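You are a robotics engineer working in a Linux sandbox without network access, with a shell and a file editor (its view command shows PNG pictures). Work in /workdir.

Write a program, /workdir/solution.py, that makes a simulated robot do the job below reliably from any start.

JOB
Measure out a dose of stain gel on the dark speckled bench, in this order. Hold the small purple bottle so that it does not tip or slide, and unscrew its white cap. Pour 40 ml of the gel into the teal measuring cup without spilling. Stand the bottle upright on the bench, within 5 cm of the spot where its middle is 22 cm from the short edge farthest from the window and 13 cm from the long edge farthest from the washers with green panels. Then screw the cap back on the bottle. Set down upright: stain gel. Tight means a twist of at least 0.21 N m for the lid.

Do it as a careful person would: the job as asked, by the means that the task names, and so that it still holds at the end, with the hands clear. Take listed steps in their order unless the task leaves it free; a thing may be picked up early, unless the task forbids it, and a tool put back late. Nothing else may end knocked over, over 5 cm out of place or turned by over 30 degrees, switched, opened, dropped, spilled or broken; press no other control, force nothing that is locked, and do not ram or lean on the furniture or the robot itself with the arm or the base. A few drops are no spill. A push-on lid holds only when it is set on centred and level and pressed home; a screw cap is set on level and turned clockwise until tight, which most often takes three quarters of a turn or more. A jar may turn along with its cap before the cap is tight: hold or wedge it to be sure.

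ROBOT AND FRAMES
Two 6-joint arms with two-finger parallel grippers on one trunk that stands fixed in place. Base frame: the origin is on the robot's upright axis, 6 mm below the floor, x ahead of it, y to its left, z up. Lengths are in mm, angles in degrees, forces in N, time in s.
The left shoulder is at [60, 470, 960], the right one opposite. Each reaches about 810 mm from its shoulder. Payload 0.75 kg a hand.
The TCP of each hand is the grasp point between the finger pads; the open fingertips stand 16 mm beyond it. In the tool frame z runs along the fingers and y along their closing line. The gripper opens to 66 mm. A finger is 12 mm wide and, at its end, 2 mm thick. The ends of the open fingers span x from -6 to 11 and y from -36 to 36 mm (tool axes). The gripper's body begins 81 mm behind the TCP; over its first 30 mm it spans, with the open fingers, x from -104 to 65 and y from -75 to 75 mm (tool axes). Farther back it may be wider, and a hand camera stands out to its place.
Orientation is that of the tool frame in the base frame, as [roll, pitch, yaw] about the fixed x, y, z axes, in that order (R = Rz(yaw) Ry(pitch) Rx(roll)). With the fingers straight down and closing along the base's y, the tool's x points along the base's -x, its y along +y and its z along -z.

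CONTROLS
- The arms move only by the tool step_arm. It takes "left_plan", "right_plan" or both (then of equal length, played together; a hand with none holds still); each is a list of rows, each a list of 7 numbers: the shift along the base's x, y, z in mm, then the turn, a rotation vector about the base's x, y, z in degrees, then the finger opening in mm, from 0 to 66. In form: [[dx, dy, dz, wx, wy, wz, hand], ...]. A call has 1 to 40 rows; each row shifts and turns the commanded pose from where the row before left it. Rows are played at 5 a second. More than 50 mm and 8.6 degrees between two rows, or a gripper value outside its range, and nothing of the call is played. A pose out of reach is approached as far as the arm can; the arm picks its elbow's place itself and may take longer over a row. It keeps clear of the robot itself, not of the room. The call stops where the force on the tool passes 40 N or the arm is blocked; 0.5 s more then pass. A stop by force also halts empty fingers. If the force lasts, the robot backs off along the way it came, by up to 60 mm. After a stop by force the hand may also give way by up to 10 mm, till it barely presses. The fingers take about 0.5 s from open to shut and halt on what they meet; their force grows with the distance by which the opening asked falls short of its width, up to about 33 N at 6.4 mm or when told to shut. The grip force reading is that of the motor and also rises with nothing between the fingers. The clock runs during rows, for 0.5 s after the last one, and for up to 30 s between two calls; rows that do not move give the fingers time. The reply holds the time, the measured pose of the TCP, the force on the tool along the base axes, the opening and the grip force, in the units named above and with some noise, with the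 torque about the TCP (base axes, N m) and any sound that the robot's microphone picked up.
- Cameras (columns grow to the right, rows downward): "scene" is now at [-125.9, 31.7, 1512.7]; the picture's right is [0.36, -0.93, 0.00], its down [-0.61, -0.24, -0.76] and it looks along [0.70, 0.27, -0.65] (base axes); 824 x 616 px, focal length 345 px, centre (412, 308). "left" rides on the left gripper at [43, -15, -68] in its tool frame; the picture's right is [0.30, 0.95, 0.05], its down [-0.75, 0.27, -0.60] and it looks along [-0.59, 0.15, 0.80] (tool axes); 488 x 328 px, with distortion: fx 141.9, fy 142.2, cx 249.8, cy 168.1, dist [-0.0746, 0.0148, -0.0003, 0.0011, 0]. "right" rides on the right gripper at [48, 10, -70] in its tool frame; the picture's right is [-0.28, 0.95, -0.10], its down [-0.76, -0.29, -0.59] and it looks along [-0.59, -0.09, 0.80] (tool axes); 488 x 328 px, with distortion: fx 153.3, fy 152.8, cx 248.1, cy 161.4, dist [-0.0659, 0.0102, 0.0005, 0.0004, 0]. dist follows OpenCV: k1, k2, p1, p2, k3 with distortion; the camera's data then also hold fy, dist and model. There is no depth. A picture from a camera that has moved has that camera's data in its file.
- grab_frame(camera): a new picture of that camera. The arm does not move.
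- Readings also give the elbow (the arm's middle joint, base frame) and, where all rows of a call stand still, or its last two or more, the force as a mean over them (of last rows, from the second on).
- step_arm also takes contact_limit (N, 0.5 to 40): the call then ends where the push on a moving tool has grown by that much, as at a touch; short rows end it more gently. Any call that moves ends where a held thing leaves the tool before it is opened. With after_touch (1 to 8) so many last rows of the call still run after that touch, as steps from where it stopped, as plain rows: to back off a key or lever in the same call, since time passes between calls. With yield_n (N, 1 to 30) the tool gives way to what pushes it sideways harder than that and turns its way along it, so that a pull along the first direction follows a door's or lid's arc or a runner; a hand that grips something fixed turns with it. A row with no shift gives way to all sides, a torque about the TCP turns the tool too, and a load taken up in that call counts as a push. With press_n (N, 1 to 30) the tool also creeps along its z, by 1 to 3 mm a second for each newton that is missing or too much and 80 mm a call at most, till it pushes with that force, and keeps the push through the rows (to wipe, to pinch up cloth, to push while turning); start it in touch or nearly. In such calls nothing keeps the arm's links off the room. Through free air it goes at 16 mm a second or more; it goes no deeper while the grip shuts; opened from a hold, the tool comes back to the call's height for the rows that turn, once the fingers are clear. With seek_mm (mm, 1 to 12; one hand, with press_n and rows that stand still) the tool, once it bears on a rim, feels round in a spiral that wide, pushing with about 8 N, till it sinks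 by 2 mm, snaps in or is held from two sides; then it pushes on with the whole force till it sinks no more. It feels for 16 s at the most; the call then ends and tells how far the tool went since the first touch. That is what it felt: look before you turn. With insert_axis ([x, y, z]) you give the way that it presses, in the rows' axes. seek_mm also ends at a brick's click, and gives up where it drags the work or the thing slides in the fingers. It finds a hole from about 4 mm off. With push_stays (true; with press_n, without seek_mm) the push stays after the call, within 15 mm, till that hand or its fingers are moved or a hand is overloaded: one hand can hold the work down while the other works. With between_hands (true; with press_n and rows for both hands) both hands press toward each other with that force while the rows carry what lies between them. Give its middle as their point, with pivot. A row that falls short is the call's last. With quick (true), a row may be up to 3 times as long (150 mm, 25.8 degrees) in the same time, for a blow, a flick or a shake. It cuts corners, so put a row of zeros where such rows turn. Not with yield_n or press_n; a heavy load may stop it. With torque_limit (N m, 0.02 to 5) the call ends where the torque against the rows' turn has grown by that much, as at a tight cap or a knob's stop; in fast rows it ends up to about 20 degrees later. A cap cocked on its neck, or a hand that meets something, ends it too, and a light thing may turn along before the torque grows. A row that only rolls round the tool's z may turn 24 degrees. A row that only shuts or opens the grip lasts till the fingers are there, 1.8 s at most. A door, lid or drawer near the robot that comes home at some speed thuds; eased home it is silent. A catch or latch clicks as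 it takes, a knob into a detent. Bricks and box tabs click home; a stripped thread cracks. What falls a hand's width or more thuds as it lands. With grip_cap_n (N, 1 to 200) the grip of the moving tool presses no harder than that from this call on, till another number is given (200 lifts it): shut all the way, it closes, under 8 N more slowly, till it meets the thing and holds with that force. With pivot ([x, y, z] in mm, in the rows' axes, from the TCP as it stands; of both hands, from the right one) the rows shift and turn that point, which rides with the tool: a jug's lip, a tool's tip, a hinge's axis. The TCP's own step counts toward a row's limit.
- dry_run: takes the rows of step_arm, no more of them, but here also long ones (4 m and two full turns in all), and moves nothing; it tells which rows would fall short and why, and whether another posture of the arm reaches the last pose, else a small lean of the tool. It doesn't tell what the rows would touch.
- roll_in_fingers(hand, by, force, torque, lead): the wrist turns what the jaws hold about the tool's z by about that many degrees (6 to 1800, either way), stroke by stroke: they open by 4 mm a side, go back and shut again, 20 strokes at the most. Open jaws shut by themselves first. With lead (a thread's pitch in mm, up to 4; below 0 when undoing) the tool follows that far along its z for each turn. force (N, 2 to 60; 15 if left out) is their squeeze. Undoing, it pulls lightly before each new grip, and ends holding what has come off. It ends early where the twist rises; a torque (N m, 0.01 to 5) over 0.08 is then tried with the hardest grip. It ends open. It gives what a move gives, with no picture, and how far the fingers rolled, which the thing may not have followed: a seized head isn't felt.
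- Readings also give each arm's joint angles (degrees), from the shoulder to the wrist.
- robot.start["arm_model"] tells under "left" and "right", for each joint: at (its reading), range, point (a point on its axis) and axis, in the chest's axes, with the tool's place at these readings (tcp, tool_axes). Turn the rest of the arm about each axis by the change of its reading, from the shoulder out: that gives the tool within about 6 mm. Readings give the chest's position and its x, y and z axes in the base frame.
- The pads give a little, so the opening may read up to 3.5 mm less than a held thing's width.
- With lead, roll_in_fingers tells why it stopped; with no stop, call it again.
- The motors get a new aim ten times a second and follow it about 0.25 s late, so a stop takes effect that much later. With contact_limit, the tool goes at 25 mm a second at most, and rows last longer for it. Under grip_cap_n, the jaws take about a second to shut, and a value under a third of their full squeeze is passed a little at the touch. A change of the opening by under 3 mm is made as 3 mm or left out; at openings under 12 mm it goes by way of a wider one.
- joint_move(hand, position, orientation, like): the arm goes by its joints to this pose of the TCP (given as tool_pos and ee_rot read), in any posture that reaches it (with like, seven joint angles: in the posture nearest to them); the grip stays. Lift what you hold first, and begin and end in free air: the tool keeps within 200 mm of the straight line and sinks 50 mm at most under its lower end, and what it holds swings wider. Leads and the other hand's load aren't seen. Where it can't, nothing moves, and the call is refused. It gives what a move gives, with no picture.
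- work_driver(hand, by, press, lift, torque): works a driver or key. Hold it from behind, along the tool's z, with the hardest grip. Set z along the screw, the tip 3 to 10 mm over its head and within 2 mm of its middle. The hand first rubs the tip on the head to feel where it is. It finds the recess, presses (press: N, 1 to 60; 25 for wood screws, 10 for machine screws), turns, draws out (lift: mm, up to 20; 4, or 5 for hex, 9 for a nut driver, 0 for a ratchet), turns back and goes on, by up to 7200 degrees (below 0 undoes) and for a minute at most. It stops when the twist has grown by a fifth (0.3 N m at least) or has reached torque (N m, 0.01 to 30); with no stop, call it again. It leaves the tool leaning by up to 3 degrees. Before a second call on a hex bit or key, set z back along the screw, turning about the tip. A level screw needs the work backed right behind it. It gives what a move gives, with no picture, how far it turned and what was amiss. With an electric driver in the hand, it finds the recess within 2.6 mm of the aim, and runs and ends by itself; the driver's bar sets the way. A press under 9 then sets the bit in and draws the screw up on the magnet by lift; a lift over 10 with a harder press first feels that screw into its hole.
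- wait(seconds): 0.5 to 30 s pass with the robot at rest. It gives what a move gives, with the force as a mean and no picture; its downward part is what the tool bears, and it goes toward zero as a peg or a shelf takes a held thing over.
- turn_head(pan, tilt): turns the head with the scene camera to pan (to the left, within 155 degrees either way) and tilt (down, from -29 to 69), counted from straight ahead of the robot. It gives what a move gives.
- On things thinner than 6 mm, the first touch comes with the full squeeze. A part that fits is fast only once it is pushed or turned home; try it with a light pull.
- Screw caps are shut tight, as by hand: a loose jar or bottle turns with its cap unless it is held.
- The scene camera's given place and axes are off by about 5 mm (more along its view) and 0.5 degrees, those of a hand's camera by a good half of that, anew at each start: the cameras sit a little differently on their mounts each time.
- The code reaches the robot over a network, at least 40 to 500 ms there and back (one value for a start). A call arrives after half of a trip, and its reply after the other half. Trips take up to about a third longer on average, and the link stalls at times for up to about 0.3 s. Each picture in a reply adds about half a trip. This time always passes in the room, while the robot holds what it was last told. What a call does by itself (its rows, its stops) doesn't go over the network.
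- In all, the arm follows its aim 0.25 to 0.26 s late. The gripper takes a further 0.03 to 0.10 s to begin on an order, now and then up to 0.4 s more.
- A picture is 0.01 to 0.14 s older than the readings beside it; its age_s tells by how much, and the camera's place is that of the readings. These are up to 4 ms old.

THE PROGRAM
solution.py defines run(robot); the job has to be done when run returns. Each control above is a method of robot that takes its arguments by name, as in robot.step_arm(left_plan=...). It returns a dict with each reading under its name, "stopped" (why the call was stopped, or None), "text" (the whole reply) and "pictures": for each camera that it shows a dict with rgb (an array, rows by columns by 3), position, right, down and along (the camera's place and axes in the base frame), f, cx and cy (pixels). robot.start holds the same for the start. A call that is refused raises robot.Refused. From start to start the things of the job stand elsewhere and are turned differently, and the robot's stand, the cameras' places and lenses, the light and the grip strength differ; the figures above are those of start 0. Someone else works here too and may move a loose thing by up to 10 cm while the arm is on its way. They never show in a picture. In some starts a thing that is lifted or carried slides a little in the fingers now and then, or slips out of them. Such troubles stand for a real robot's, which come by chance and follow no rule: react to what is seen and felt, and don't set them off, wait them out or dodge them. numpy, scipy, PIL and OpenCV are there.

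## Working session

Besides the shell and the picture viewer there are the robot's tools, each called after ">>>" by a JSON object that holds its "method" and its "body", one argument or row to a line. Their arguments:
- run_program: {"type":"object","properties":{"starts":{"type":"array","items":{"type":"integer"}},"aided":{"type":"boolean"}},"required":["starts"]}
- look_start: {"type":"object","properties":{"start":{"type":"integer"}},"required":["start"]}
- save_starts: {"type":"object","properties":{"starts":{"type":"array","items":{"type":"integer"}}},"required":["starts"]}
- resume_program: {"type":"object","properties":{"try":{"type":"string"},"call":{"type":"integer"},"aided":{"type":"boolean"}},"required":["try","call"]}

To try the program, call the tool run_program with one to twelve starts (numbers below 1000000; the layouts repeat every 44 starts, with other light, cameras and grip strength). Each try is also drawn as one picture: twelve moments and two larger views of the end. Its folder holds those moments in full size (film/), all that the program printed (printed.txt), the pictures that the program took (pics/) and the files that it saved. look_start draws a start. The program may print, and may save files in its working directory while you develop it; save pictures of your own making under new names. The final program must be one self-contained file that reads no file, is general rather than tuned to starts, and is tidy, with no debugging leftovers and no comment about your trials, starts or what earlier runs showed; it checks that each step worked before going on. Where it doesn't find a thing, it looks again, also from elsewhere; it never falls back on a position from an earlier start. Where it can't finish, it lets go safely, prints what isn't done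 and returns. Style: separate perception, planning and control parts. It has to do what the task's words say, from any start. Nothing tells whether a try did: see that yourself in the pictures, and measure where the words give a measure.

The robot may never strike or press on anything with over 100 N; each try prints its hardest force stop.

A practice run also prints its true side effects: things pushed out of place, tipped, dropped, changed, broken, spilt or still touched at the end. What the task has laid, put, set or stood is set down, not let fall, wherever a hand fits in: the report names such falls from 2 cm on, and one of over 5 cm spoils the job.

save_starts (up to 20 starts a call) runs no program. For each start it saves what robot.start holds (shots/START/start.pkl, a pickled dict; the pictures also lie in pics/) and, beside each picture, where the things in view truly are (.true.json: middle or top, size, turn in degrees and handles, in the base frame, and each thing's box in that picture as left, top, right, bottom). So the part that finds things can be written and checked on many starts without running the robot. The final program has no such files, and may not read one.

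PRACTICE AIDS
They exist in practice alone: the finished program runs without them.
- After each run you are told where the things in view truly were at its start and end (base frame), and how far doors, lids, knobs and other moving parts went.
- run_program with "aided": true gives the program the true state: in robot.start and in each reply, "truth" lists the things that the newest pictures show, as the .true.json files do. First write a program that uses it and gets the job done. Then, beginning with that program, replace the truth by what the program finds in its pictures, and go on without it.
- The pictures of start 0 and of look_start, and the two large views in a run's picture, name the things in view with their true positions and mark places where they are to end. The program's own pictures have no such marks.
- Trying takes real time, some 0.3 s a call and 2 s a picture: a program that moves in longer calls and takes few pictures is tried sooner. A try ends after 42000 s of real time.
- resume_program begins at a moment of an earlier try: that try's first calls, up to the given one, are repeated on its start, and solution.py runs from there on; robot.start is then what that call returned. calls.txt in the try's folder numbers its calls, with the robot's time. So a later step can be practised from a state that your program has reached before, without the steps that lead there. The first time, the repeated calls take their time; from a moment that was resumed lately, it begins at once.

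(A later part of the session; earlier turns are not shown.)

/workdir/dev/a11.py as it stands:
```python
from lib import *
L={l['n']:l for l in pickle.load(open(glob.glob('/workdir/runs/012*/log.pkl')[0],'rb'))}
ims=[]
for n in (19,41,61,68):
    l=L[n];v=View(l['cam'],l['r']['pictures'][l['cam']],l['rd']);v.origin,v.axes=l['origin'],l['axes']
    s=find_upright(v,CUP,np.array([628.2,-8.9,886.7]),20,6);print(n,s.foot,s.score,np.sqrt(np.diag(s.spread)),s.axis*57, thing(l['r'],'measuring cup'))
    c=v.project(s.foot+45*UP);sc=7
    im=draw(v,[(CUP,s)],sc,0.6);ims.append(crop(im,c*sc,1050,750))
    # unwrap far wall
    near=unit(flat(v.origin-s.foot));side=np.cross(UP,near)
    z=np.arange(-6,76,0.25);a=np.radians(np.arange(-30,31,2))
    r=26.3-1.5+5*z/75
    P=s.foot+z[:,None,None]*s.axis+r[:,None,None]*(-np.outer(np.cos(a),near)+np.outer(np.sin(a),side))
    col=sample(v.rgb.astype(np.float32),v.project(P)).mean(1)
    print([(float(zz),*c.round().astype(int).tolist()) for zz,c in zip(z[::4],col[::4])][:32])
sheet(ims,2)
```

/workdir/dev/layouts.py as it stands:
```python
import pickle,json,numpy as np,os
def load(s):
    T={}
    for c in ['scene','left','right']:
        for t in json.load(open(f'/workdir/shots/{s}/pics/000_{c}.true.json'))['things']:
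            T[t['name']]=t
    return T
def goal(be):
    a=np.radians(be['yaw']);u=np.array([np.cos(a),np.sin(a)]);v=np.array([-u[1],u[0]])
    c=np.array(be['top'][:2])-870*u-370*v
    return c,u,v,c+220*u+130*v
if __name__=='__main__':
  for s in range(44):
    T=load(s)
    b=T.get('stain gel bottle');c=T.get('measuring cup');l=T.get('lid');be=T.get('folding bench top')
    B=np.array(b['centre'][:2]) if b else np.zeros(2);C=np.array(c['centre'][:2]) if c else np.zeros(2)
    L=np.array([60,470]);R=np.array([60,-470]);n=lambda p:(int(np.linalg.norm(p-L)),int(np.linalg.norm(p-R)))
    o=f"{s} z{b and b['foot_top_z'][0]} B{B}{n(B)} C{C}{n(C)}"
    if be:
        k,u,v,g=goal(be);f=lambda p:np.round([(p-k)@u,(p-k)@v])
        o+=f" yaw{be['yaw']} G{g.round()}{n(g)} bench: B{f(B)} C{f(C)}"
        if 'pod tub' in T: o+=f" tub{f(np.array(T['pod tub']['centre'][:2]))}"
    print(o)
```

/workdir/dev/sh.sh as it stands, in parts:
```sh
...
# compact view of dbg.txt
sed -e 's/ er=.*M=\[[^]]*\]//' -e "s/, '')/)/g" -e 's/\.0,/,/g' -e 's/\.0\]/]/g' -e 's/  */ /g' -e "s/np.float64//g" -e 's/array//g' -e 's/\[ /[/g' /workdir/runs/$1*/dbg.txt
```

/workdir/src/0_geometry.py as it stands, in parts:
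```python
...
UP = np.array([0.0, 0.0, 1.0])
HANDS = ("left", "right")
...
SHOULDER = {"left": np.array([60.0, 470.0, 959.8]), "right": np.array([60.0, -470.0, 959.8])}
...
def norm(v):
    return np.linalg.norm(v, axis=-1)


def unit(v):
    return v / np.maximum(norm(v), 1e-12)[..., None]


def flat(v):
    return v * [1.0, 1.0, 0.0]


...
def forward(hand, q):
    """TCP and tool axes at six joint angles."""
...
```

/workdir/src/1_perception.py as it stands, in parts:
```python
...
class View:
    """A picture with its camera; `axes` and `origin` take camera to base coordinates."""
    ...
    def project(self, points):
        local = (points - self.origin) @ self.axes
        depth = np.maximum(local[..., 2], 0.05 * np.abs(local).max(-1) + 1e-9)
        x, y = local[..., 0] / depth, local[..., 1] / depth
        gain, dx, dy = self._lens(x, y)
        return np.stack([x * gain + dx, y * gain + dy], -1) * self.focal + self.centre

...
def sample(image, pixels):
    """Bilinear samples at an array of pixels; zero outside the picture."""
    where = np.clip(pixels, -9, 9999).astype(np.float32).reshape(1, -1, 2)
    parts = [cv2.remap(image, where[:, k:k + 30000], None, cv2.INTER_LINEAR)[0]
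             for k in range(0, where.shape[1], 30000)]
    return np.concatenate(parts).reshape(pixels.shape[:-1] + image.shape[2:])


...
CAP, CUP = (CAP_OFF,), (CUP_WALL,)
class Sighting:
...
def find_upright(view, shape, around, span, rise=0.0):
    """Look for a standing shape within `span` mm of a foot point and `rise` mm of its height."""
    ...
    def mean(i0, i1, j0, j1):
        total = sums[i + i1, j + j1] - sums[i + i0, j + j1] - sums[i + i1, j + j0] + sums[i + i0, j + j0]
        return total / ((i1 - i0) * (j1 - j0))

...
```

View /tmp/a.png

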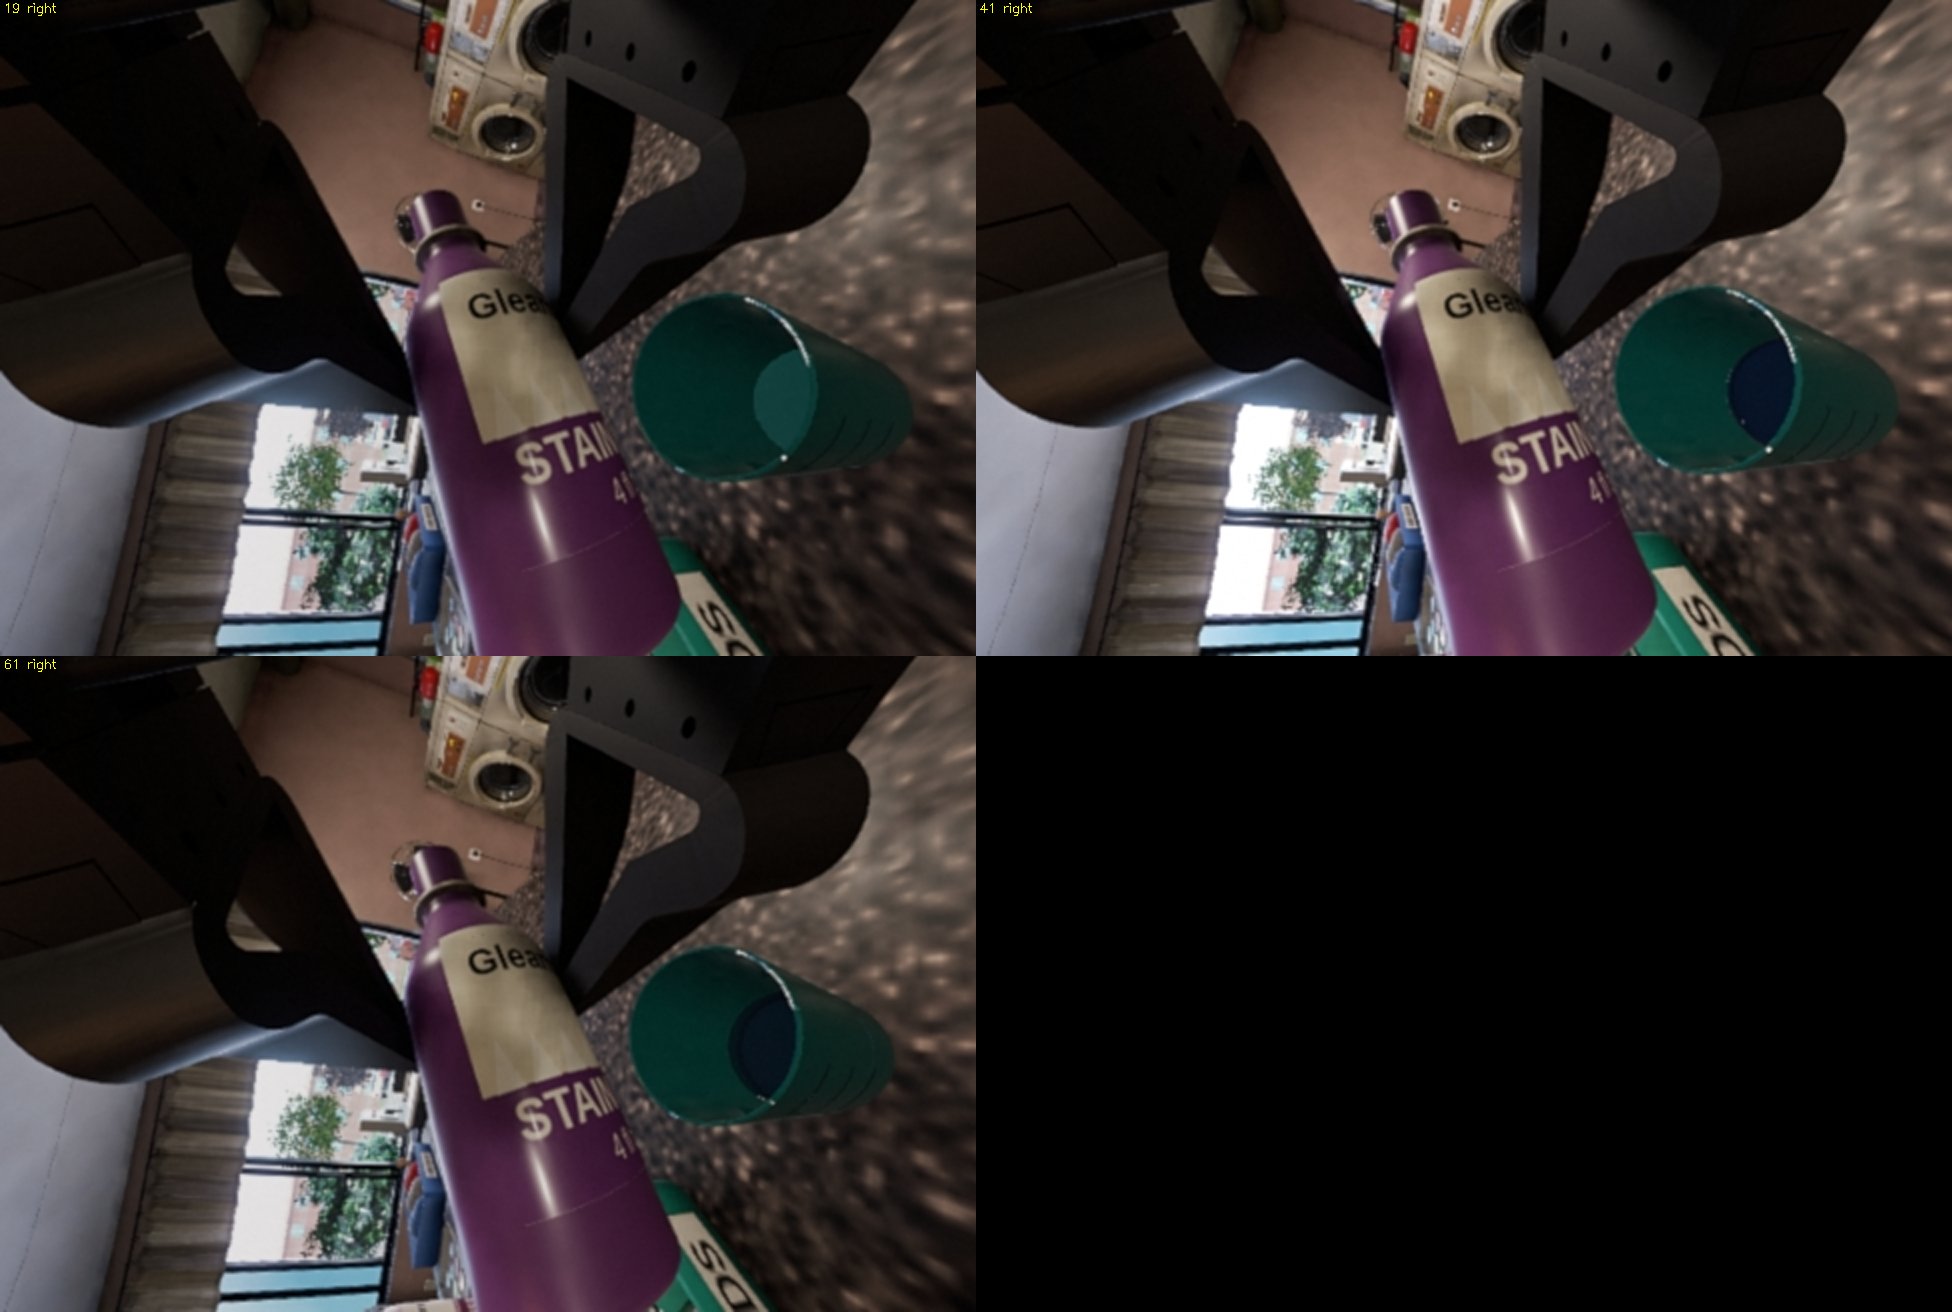

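```bash
cd /workdir/dev && sed -i 's/(19,41,61,68)/(19,61)/; s/sc=7/sc=5/; s/1050,750/760,540/; /print(\[(float/d' a11.py && python a11.py >/dev/null
```

```text
(no output)
```

View /tmp/a.png

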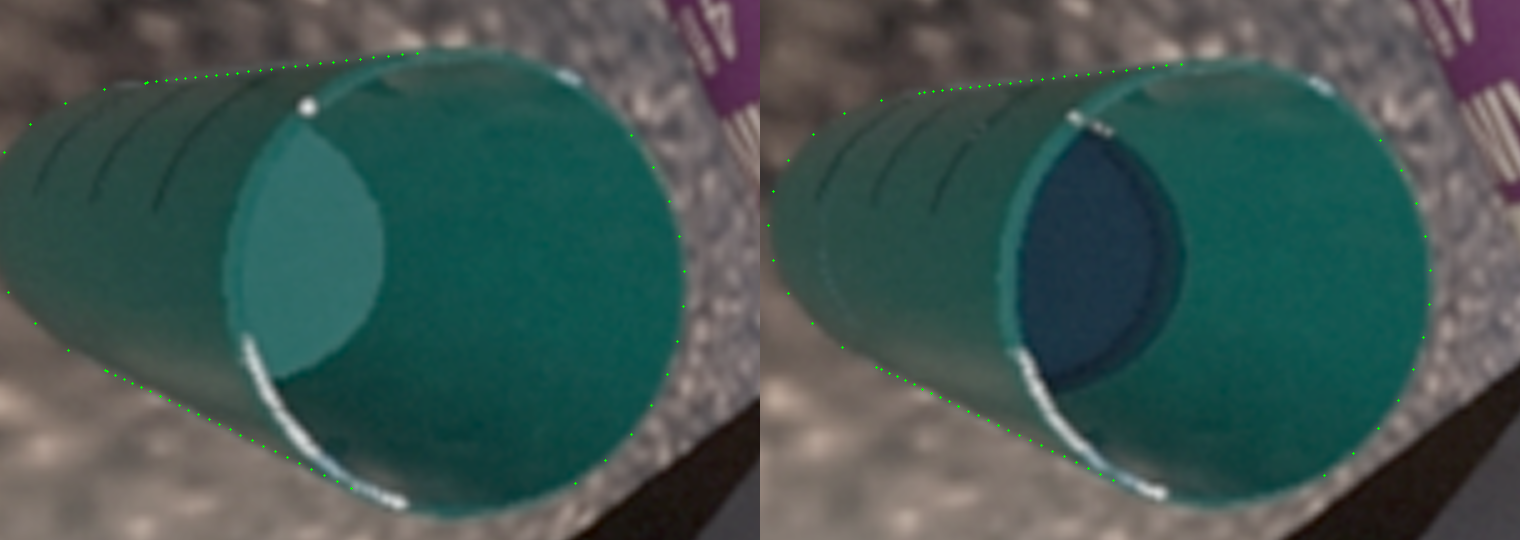

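```bash
cd /workdir/dev && cat > a12.py <<'E'
from lib import *
import os
ims=[]
runs=[r for r in sorted(glob.glob('/workdir/runs/*/mov.pkl'))];print(runs)
W,H=1500,150
for r in runs:
    M=pickle.load(open(r,'rb'))
    for h in HANDS:
        m=[x for x in M if x['h']==h]
        if len(m)<25: continue
        print(r,h)
        if ('009' in r and h=='left') or ('012' in r and h=='right'):
            for a,b in list(zip(m,m[1:]))[:42]:
                print(b['n'],b['rows'],'dcmd',(b['cmd']-a['cmd'])[:3].round(1),'dq',(b['q']-a['q']).round(1),'lag',' '.join(f'{x:5.2f}' for x in b['cmd']-b['q']),int(norm(flat(forward(h,b['q'])[0]-SHOULDER[h]))))
E
python a12.py | sed 's/  */ /g'
```

```text
['/workdir/runs/010_start0/mov.pkl', '/workdir/runs/011_start0/mov.pkl', '/workdir/runs/012_start0/mov.pkl']
/workdir/runs/012_start0/mov.pkl right
11 2 dcmd [0. 0. 0.] dq [ 0. -0. 0. 0.2 0. -0.2] lag -0.20 -1.39 -0.01 -0.07 0.06 0.11 607
12 7 dcmd [-0. -6.7 -2. ] dq [-0. -6. -1.3 -6.9 3.6 9.5] lag -0.18 -2.00 -0.72 -0.34 0.41 0.11 605
13 29 dcmd [ 17.5 24.8 -45. ] dq [ 17.6 23.2 -45.7 164.8 18.4 -137.8] lag -0.31 -0.34 -0.05 0.09 0.93 0.58 742
14 13 dcmd [-2.4 1.9 -1. ] dq [-2.2 2.2 -2. 2.3 1.2 65.5] lag -0.52 -0.57 0.87 -3.98 1.57 5.05 748
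15 1 dcmd [-0.6 0.2 1.6] dq [-0.4 0.2 0.6 -3.4 1.2 4.7] lag -0.71 -0.57 1.81 -4.81 2.13 5.18 749
16 1 dcmd [-0.2 0. 0.9] dq [-0.1 0.2 0.3 -0.1 0.3 -0.7] lag -0.80 -0.80 2.45 -5.56 2.36 5.98 749
17 3 dcmd [-0.1 -4.7 -5.3] dq [ -0.2 -2.3 -3.5 15.3 -2.3 -19.5] lag -0.64 -3.24 0.66 -1.52 1.72 1.98 747
18 3 dcmd [-6.3 -2.8 -4.1] dq [ -6.1 -2.4 -4.9 34.8 -7.7 -35.4] lag -0.82 -3.67 1.44 2.10 2.39 -0.97 735
20 4 dcmd [6.4 4. 5.7] dq [ 6.2 1.2 4.7 -31. 8.1 32.4] lag -0.59 -0.86 2.48 -3.37 2.93 3.68 746
21 3 dcmd [-0.1 2.9 4.9] dq [ 0. 2.3 6.2 -20.6 3.3 21.1] lag -0.68 -0.25 1.21 -3.25 1.96 3.43 745
22 1 dcmd [-0.1 0.6 -1.3] dq [-0.1 0.9 -0.6 0.7 -0.6 -0.7] lag -0.67 -0.50 0.50 -3.35 1.58 3.78 746
23 1 dcmd [ 0.2 -2. -0.7] dq [-0. 0. -2.1 0.6 -0.6 -0.8] lag -0.47 -2.54 1.93 -4.53 1.84 5.07 749
24 1 dcmd [ 0.1 -0.3 1.4] dq [ 0.1 0.1 0.8 -0.3 0.1 0.5] lag -0.41 -2.91 2.51 -5.35 2.34 5.89 748
25 8 dcmd [ 0.1 2.6 -2.1] dq [ 0.2 0.4 -0.6 2. -0.5 5.4] lag -0.56 -0.66 1.01 -4.72 2.06 5.63 748
26 2 dcmd [ 0. 0.4 -1. ] dq [ 0.1 0.4 -1.3 2.3 -0.5 3. ] lag -0.63 -0.68 1.28 -5.21 2.41 5.92 750
28 1 dcmd [-0. 0.1 -0.2] dq [-0. 0. -0. 0.4 0. 0.8] lag -0.65 -0.62 1.13 -5.29 2.37 5.77 750
30 1 dcmd [-0.1 0.1 -0.2] dq [ 0. 0. -0.1 0.4 -0. 0.4] lag -0.71 -0.57 0.99 -5.33 2.35 6.00 750
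32 1 dcmd [-0.1 0.1 -0.2] dq [-0. 0.2 -0.5 -0.1 0.1 1.3] lag -0.77 -0.69 1.27 -4.90 2.28 5.38 751
34 1 dcmd [-0.1 0.1 -0.2] dq [-0. 0.2 -0.6 1.7 -0. -0.7] lag -0.81 -0.80 1.69 -6.25 2.28 6.79 751
38 6 dcmd [-0.1 -3.2 3.8] dq [-0.2 -0.6 3.8 -8.2 1.2 -8.7] lag -0.74 -3.43 1.78 -3.90 2.13 3.97 747
39 3 dcmd [-0. -2.4 -5.8] dq [ -0.1 -2.7 -4.3 16.9 -2.8 -18.3] lag -0.68 -3.08 0.27 -0.86 1.90 1.66 746
40 4 dcmd [-6.3 -2.7 -4.6] dq [ -6.2 -1.8 -6.1 36. -7.3 -35.8] lag -0.77 -3.94 1.77 1.96 2.14 -1.10 737
42 4 dcmd [6.4 3.6 6.4] dq [ 6.3 1.1 4.7 -31. 7.3 31.4] lag -0.60 -1.44 3.48 -4.30 3.25 4.74 746
43 3 dcmd [-0.2 2.6 5.6] dq [ -0.2 1.5 7.5 -21.7 3.8 22.5] lag -0.65 -0.40 1.49 -3.91 2.28 4.25 743
44 1 dcmd [ 0.2 1. -2. ] dq [-0. 0.7 -0.6 0.6 -0.2 -0.6] lag -0.37 -0.09 0.14 -3.88 1.49 4.35 745
45 1 dcmd [ 0.2 0.3 -1.4] dq [ 0.1 0.7 -1.9 -0.1 -0.7 0.1] lag -0.35 -0.49 0.72 -4.34 1.37 4.67 748
46 8 dcmd [-0.1 1.2 -3. ] dq [ 0.3 1.4 -3.4 5.8 -1.4 9.9] lag -0.73 -0.69 1.15 -4.60 2.34 5.26 753
47 1 dcmd [-0.1 0.1 -0.2] dq [ 0. 0. -0.3 1.4 -0.2 -0.2] lag -0.83 -0.66 1.27 -5.69 2.52 6.11 753
49 1 dcmd [-0. 0.1 -0.2] dq [-0.1 -0. -0. -1.2 0.2 2.1] lag -0.78 -0.57 1.10 -4.14 2.31 4.68 753
51 1 dcmd [-0. 0.1 -0.2] dq [-0. 0.2 -0.5 1.7 0. -0.9] lag -0.78 -0.73 1.39 -5.55 2.28 6.29 754
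53 1 dcmd [-0. 0. -0.2] dq [-0. 0.1 -0.2 -0.5 -0.2 1.5] lag -0.78 -0.79 1.33 -4.46 2.45 5.18 754
57 6 dcmd [-0. -3.4 4.4] dq [ -0. -0.9 3.7 -6.7 1.4 -12.9] lag -0.81 -3.29 2.03 -4.85 2.22 4.76 749
58 3 dcmd [ 0. -2.4 -5.8] dq [ -0. -2.5 -4.7 17.2 -2.9 -18.6] lag -0.78 -3.13 0.92 -2.15 2.02 2.77 749
59 4 dcmd [-6.4 -3.2 -3.5] dq [ -6.4 -2. -6. 34.7 -8.3 -34.8] lag -0.78 -4.24 3.41 0.50 3.26 0.51 738
60 1 dcmd [ 0. -1.1 3.2] dq [-0.1 -1.3 2.8 2.4 1.4 -1.8] lag -0.72 -4.08 3.75 0.76 3.66 0.01 734
62 3 dcmd [ -1.7 14.3 -31.3] dq [ -0.6 12.8 -27.6 9.7 -17.6 -9.5] lag -1.86 -2.57 0.07 5.33 -3.86 -1.97 746
63 2 dcmd [ 0.7 3.4 -3.4] dq [-1.2 1.7 0. 4.8 -5.1 -2. ] lag 0.01 -0.93 -3.33 0.10 -2.10 -0.20 738
64 3 dcmd [ 0.2 -2. -3. ] dq [ 0. -2.2 2.2 -0.8 0.4 0.9] lag 0.21 -0.69 -8.50 0.26 -4.30 -0.69 735
65 2 dcmd [ 0.1 0. -5.2] dq [ 0. -5.2 5.4 -0.8 3.5 1.2] lag 0.28 4.50 -19.03 1.63 -9.36 -2.79 731
66 2 dcmd [ 0.1 7.2 -10.5] dq [ 0. -2.7 7.9 0. 3.9 -0.1] lag 0.31 14.39 -37.42 2.94 -18.87 -4.77 728
67 2 dcmd [ 0. 9.9 -18.4] dq [ 0. -7.3 17.5 -2. 8.1 3.1] lag 0.32 31.54 -73.34 5.68 -36.45 -9.40 707
```

```bash
cd /workdir/dev && cat > a13.py <<'E'
import layouts,numpy as np,collections
D=collections.defaultdict(list)
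for s in range(44):
    T=layouts.load(s);be=T.get('folding bench top')
    if not be: continue
    a=np.radians(be['yaw']);u=np.array([np.cos(a),np.sin(a)]);v=np.array([-u[1],u[0]]);k=np.array(be['top'][:2])-900*u-400*v
    for n,t in T.items():
        c=np.array(t.get('centre',t.get('top'))[:2]);U,V=(c-k)@u,(c-k)@v
        if -900<U<900 and -900<V<1000: D[n].append([U,V,*t['size'][:2],*(np.array(t.get('foot_top_z',[0,0]))-be['top'][2])])
for n,d in D.items(): d=np.array(d);print(n,len(d),d.min(0).round(),d.max(0).round())
E
python a13.py | sed 's/  */ /g'; cat ../runs/009_start0/printed.txt | head -20; ls ../runs/009_start0; head -c 1500 ../runs/009_start0/calls.txt
```

```text
calls.txt
dbg.txt
film
film.png
log.pkl
pics
printed.txt
solution.py
1 1.1 s wait
2 1.3 s grab_frame
3 5.6 s step_arm
4 7.2 s joint_move
5 10.9 s step_arm
6 12.4 s joint_move
7 14.0 s turn_head
8 14.2 s grab_frame
9 15.2 s grab_frame
10 18.8 s step_arm
11 19.0 s grab_frame
12 22.5 s step_arm
13 22.7 s grab_frame
14 26.0 s step_arm
15 26.2 s grab_frame
16 29.0 s step_arm
17 29.2 s grab_frame
18 31.6 s step_arm
19 31.9 s grab_frame
20 35.1 s step_arm
21 35.3 s grab_frame
22 41.2 s step_arm
23 41.5 s grab_frame
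24 44.5 s step_arm
25 44.8 s grab_frame
26 48.3 s step_arm
27 48.5 s grab_frame
28 51.7 s step_arm
29 51.9 s grab_frame
30 54.4 s step_arm
31 54.5 s grab_frame
32 57.0 s step_arm
33 57.2 s grab_frame
34 60.4 s step_arm
35 60.6 s grab_frame
36 66.4 s step_arm
37 68.3 s step_arm
38 70.0 s step_arm
39 70.2 s grab_frame
40 72.4 s step_arm
41 73.3 s step_arm
42 74.2 s step_arm
43 75.1 s step_arm
44 75.3 s grab_frame
45 76.8 s step_arm
46 77.0 s grab_frame
47 79.4 s step_arm
48 80.9 s step_arm
49 81.3 s grab_frame
50 83.3 s step_arm
51 84.2 s step_arm
52 85.2 s step_arm
53 86.1 s step_arm
54 86.3 s grab_frame
55 87.8 s step_arm
56 91.1 s step_arm
57 91.3 s grab_frame
58 91.6 s grab_frame
59 93.0 s step_arm
60 96.1 s step_arm
61 97.1 s step_arm
62 97.3 s grab_frame
63 98.8 s step_arm
64 101.9 s step_arm
65 102.1 s grab_frame
66 102.5 s grab_frame
67 103.8 s step_arm
68 107.0 s step_arm
69 107.9 s step_arm
70 108.1 s grab_frame
71 110.0 s step_arm
72 113.2 s step_arm
73 113.4 s grab_frame
74 113.7 s grab_frame
75 115.1 s step_arm
76 118.2 s step_aTraceback (most recent call last):
  File "/workdir/dev/a13.py", line 9, in <module>
    if -900<U<900 and -900<V<1000: D[n].append([U,V,*t['size'][:2],*(np.array(t.get('foot_top_z',[0,0]))-be['top'][2])])
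                                                     ~^^^^^^^^
KeyError: 'size'
```

```bash
cd /workdir && grep -E "step1[0-9]|step2 " runs/009_start0/dbg.txt | sed -e 's/ p=.*F=/ F=/' -e 's/ q=.*//' -e 's/  */ /g' | tail -38 | paste - - ; grep -o "('lid'[^)]*)" runs/009_start0/dbg.txt | uniq | tr '\n' ' '; cd dev; sed -i "s/\*t\['size'\]\[:2\]/*t.get('size',[0,0])[:2]/; s/t.get('centre',t.get('top'))/t.get('centre',t.get('top',[9999,9999]))/" a13.py; python a13.py | sed 's/  */ /g'
```

```text
 #36 step13 t=66.4 r F=[ 8.6 10.8 -3. ] M=[0.3, -0.21, -0.04] w=65.9 g=0.0	 #45 step2 t=76.8 r F=[ 9.8 9.1 -0.7] M=[-0.16, 0.12, -0.29] w=40.6 g=33.4
 #55 step2 t=87.8 l F=[ 17.7 -13.9 0.8] M=[0.18, -0.08, 0.18] w=22.4 g=33.3	 #56 step12 t=91.1 l F=[-9.1 14.5 1.2] M=[-0.12, 0.02, -0.2] w=22.4 g=33.2
 #59 step2 t=93.0 l F=[-6.7 11.4 2.5] M=[-0.02, 0.33, -0.2] w=50.2 g=0.1	 #60 step12 t=96.1 l F=[-17.8 13.1 1.1] M=[0.05, -0.01, 0.33] w=50.2 g=0.0
 #63 step2 t=98.8 l F=[-3.4 1.2 3.8] M=[0.27, -0.09, 0.32] w=23.7 g=32.7	 #64 step12 t=101.9 l F=[-10.4 16.1 1.9] M=[0.07, 0.12, -0.37] w=23.7 g=33.0
 #67 step2 t=103.8 l F=[-9.5 15.6 1.1] M=[0.07, 0.09, -0.24] w=49.9 g=0.0	 #68 step12 t=107.0 l F=[-17.7 12. 1.8] M=[0.02, 0.01, 0.34] w=49.9 g=0.0
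 #71 step2 t=110.0 l F=[-0.2 -0.9 3.3] M=[0.01, -0.03, 0.43] w=24.0 g=32.4	 #72 step12 t=113.2 l F=[-11.2 15.6 1. ] M=[-0.01, -0.08, -0.38] w=24.0 g=33.4
 #75 step2 t=115.1 l F=[-6.8 11.2 2.3] M=[0.12, 0.16, -0.36] w=49.9 g=0.1	 #76 step12 t=118.2 l F=[-17.1 13.1 1.6] M=[0.06, 0.02, 0.35] w=49.9 g=0.0
 #79 step2 t=120.8 l F=[-11.4 7.1 2.2] M=[0.15, 0.03, 0.38] w=24.3 g=32.9	 #80 step12 t=124.0 l F=[-10.7 14.7 3. ] M=[0.08, -0.03, -0.39] w=24.3 g=33.0
 #83 step2 t=126.0 l F=[-7.8 13.6 3.4] M=[0.15, 0.17, -0.4] w=50.2 g=0.1	 #84 step12 t=129.1 l F=[-16.8 11.7 2.1] M=[0.05, 0.02, 0.33] w=50.2 g=0.1
 #87 step2 t=131.7 l F=[ 9.5 -7.4 0.7] M=[-0.05, 0.02, 0.06] w=24.0 g=33.2	 #88 step12 t=134.8 l F=[-10.8 15.9 3.1] M=[0.07, 0.16, -0.36] w=24.0 g=32.7
 #91 step2 t=136.9 l F=[-9.5 17.4 2.5] M=[0.12, 0.17, -0.39] w=49.9 g=0.0	 #92 step12 t=140.1 l F=[-17.6 11.2 1.3] M=[0.08, 0.0, 0.37] w=49.9 g=0.1
 #95 step2 t=142.7 l F=[-10.9 9.7 0.7] M=[-0.18, 0.03, -0.29] w=24.0 g=32.4	 #96 step12 t=145.8 l F=[-11.4 15.2 2.4] M=[0.11, 0.14, -0.33] w=24.0 g=33.4
 #99 step2 t=147.8 l F=[-10.3 16.7 1.5] M=[0.14, 0.08, -0.32] w=49.9 g=0.0	 #100 step12 t=150.8 l F=[-17.9 10.8 1.4] M=[0.07, 0.0, 0.33] w=49.9 g=0.0
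 #103 step2 t=153.4 l F=[-16.2 11.6 2.9] M=[0.13, -0.06, 0.32] w=24.3 g=33.2	 #104 step12 t=156.5 l F=[-10.5 15.3 2.9] M=[0.11, 0.16, -0.35] w=24.0 g=33.3
 #107 step2 t=158.4 l F=[-9.9 17.3 2.5] M=[-0.04, -0.21, 0.13] w=50.2 g=0.1	 #108 step12 t=161.6 l F=[-17.1 11.9 1.1] M=[0.07, 0.01, 0.31] w=50.2 g=0.1
 #111 step2 t=164.2 l F=[-5.5 3.6 0.5] M=[-0.01, 0.1, 0.23] w=24.0 g=32.8	 #112 step12 t=167.3 l F=[-10.3 15.4 2.6] M=[0.12, 0.15, -0.33] w=24.0 g=33.2
 #115 step2 t=169.3 l F=[-7.5 12.6 2.8] M=[0.0, 0.15, -0.05] w=49.9 g=0.1	 #116 step12 t=172.6 l F=[-18. 12.9 1.2] M=[0.1, -0.01, 0.41] w=49.9 g=0.0
 #119 step2 t=175.3 l F=[-19.3 14. 1.6] M=[0.07, -0.01, 0.39] w=24.3 g=33.0	 #120 step12 t=178.5 l F=[-11. 15.6 2.4] M=[0.1, 0.14, -0.35] w=24.3 g=33.0
 #123 step2 t=180.4 l F=[-8. 14.7 1.6] M=[0.1, 0.15, -0.36] w=50.2 g=0.0	 #124 step12 t=183.6 l F=[-17.1 13.4 2.8] M=[0.03, 0.04, 0.31] w=50.2 g=0.0
('lid', [497.0, -44.0, 1006.0], 31.0, 0, '') ('lid', [495.0, -46.0, 1009.0], 91.0, 2, '') ('lid', [497.0, -48.0, 1008.0], 90.0, 2, '') ('lid', [498.0, -50.0, 1009.0], 149.0, 3, '') ('lid', [497.0, -50.0, 1008.0], 150.0, 3, '') ('lid', [499.0, -52.0, 1009.0], -152.0, 4, '') ('lid', [498.0, -51.0, 1009.0], -150.0, 3, '') ('lid', [499.0, -52.0, 1010.0], -91.0, 4, '') ('lid', [498.0, -51.0, 1010.0], -91.0, 3, '') ('lid', [500.0, -53.0, 1010.0], -31.0, 5, '') ('lid', [497.0, -52.0, 1010.0], -28.0, 4, '') ('lid', [501.0, -54.0, 1012.0], 30.0, 5, '') ('lid', [497.0, -52.0, 1010.0], 35.0, 4, '') ('lid', [499.0, -52.0, 1011.0], 95.0, 5, '') ('lid', [499.0, -52.0, 1010.0], 95.0, 5, '') ('lid', [498.0, -52.0, 1010.0], 97.0, 4, '') ('lid', [500.0, -53.0, 1011.0], 155.0, 5, '') ('lid', [498.0, -52.0, 1010.0], 157.0, 4, '') ('lid', [500.0, -53.0, 1011.0], -145.0, 5, '') ('lid', [500.0, -52.0,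 1011.0], -145.0, 5, '') ('lid', [498.0, -51.0, 1010.0], -140.0, 3, '') stain gel bottle 42 [ 57. 32. 44. 44. -1. 127.] [322. 269. 44. 44. 0. 128.]
measuring cup 42 [203. 38. 66. 64. -1. 75.] [470. 256. 66. 64. 0. 76.]
folding bench top 22 [ 900. 400. 1740. 740. -890. -890.] [ 900. 400. 1740. 740. -870. -870.]
lid 41 [ 57. 32. 25. 25. 109. 131.] [322. 269. 25. 25. 111. 133.]
yellow cleaning cloth 24 [ 127. 397. 0. 0. -890. -890.] [ 128. 409. 0. 0. -870. -870.]
dolly peg 30 [ 89. 552. 93. 14. 3. 17.] [257. 678. 93. 14. 4. 18.]
detergent pod 22 [267. 263. 43. 43. 3. 22.] [369. 459. 43. 43. 4. 23.]
peg tray 15 [135. 599. 240. 150. 0. 35.] [186. 693. 240. 150. 0. 35.]
spray bottle trigger 11 [ 302. 681. 0. 0. -889. -889.] [ 338. 764. 0. 0. -871. -871.]
pod tub 11 [307. 329. 170. 118. -1. 44.] [362. 436. 170. 118. 0. 45.]
```

```bash
cd /workdir/dev && cat > a14.py <<'E'
from lib import *
L={l['n']:l for l in pickle.load(open(glob.glob('/workdir/runs/012*/log.pkl')[0],'rb'))}
ims=[]
for n in (19,41,61):
    l=L[n];v=View(l['cam'],l['r']['pictures'][l['cam']],l['rd']);v.origin,v.axes=l['origin'],l['axes']
    s=find_upright(v,CUP,np.array([628.2,-8.9,886.7]),20,6)
    near=unit(flat(v.origin-s.foot));side=np.cross(UP,near)
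    z=np.arange(0,76,0.25);a=np.radians(np.arange(-70,71,.5))
    r=26.3+5*z/75
    P=s.foot+z[:,None,None]*s.axis+r[:,None,None]*(np.outer(np.cos(a),near)+np.outer(np.sin(a),side))
    col=sample(v.rgb.astype(np.float32),v.project(P))
    from scipy.signal import find_peaks
    for sl in (slice(20,100),slice(180,260)):
        g=col[:,sl,1].mean(1);g=g-gaussian_filter1d(g,10);print(n,[(z[k],round(float(g[k]),1)) for k in find_peaks(-g,height=.8)[0]])
    g=col[:,90:190,2].mean(1);g=g-gaussian_filter1d(g,10);print(' blue',[(z[k],round(float(g[k]),1)) for k in find_peaks(g,height=.4)[0]])
E
python a14.py | sed 's/np.float64//g'
```

```text
19 [((35.75), -0.8), ((54.25), -1.4), ((71.0), -3.5)]
19 [((72.75), -5.0)]
 blue [((14.25), 0.6), ((22.5), 0.4), ((33.5), 0.5), ((40.0), 0.4), ((51.75), 0.5), ((58.0), 0.7)]
41 [((17.25), -0.9), ((35.75), -1.0), ((54.25), -1.5), ((70.75), -4.0)]
41 [((72.25), -4.4)]
 blue [((22.25), 0.7), ((33.0), 0.4), ((39.75), 0.5), ((52.25), 0.4), ((58.5), 0.8)]
61 [((18.0), -0.9), ((36.0), -0.8), ((71.0), -2.5)]
61 [((72.75), -3.4)]
 blue [((14.5), 0.5), ((22.0), 1.7), ((33.5), 0.5), ((41.0), 0.4), ((51.75), 0.4), ((58.25), 0.6)]
```

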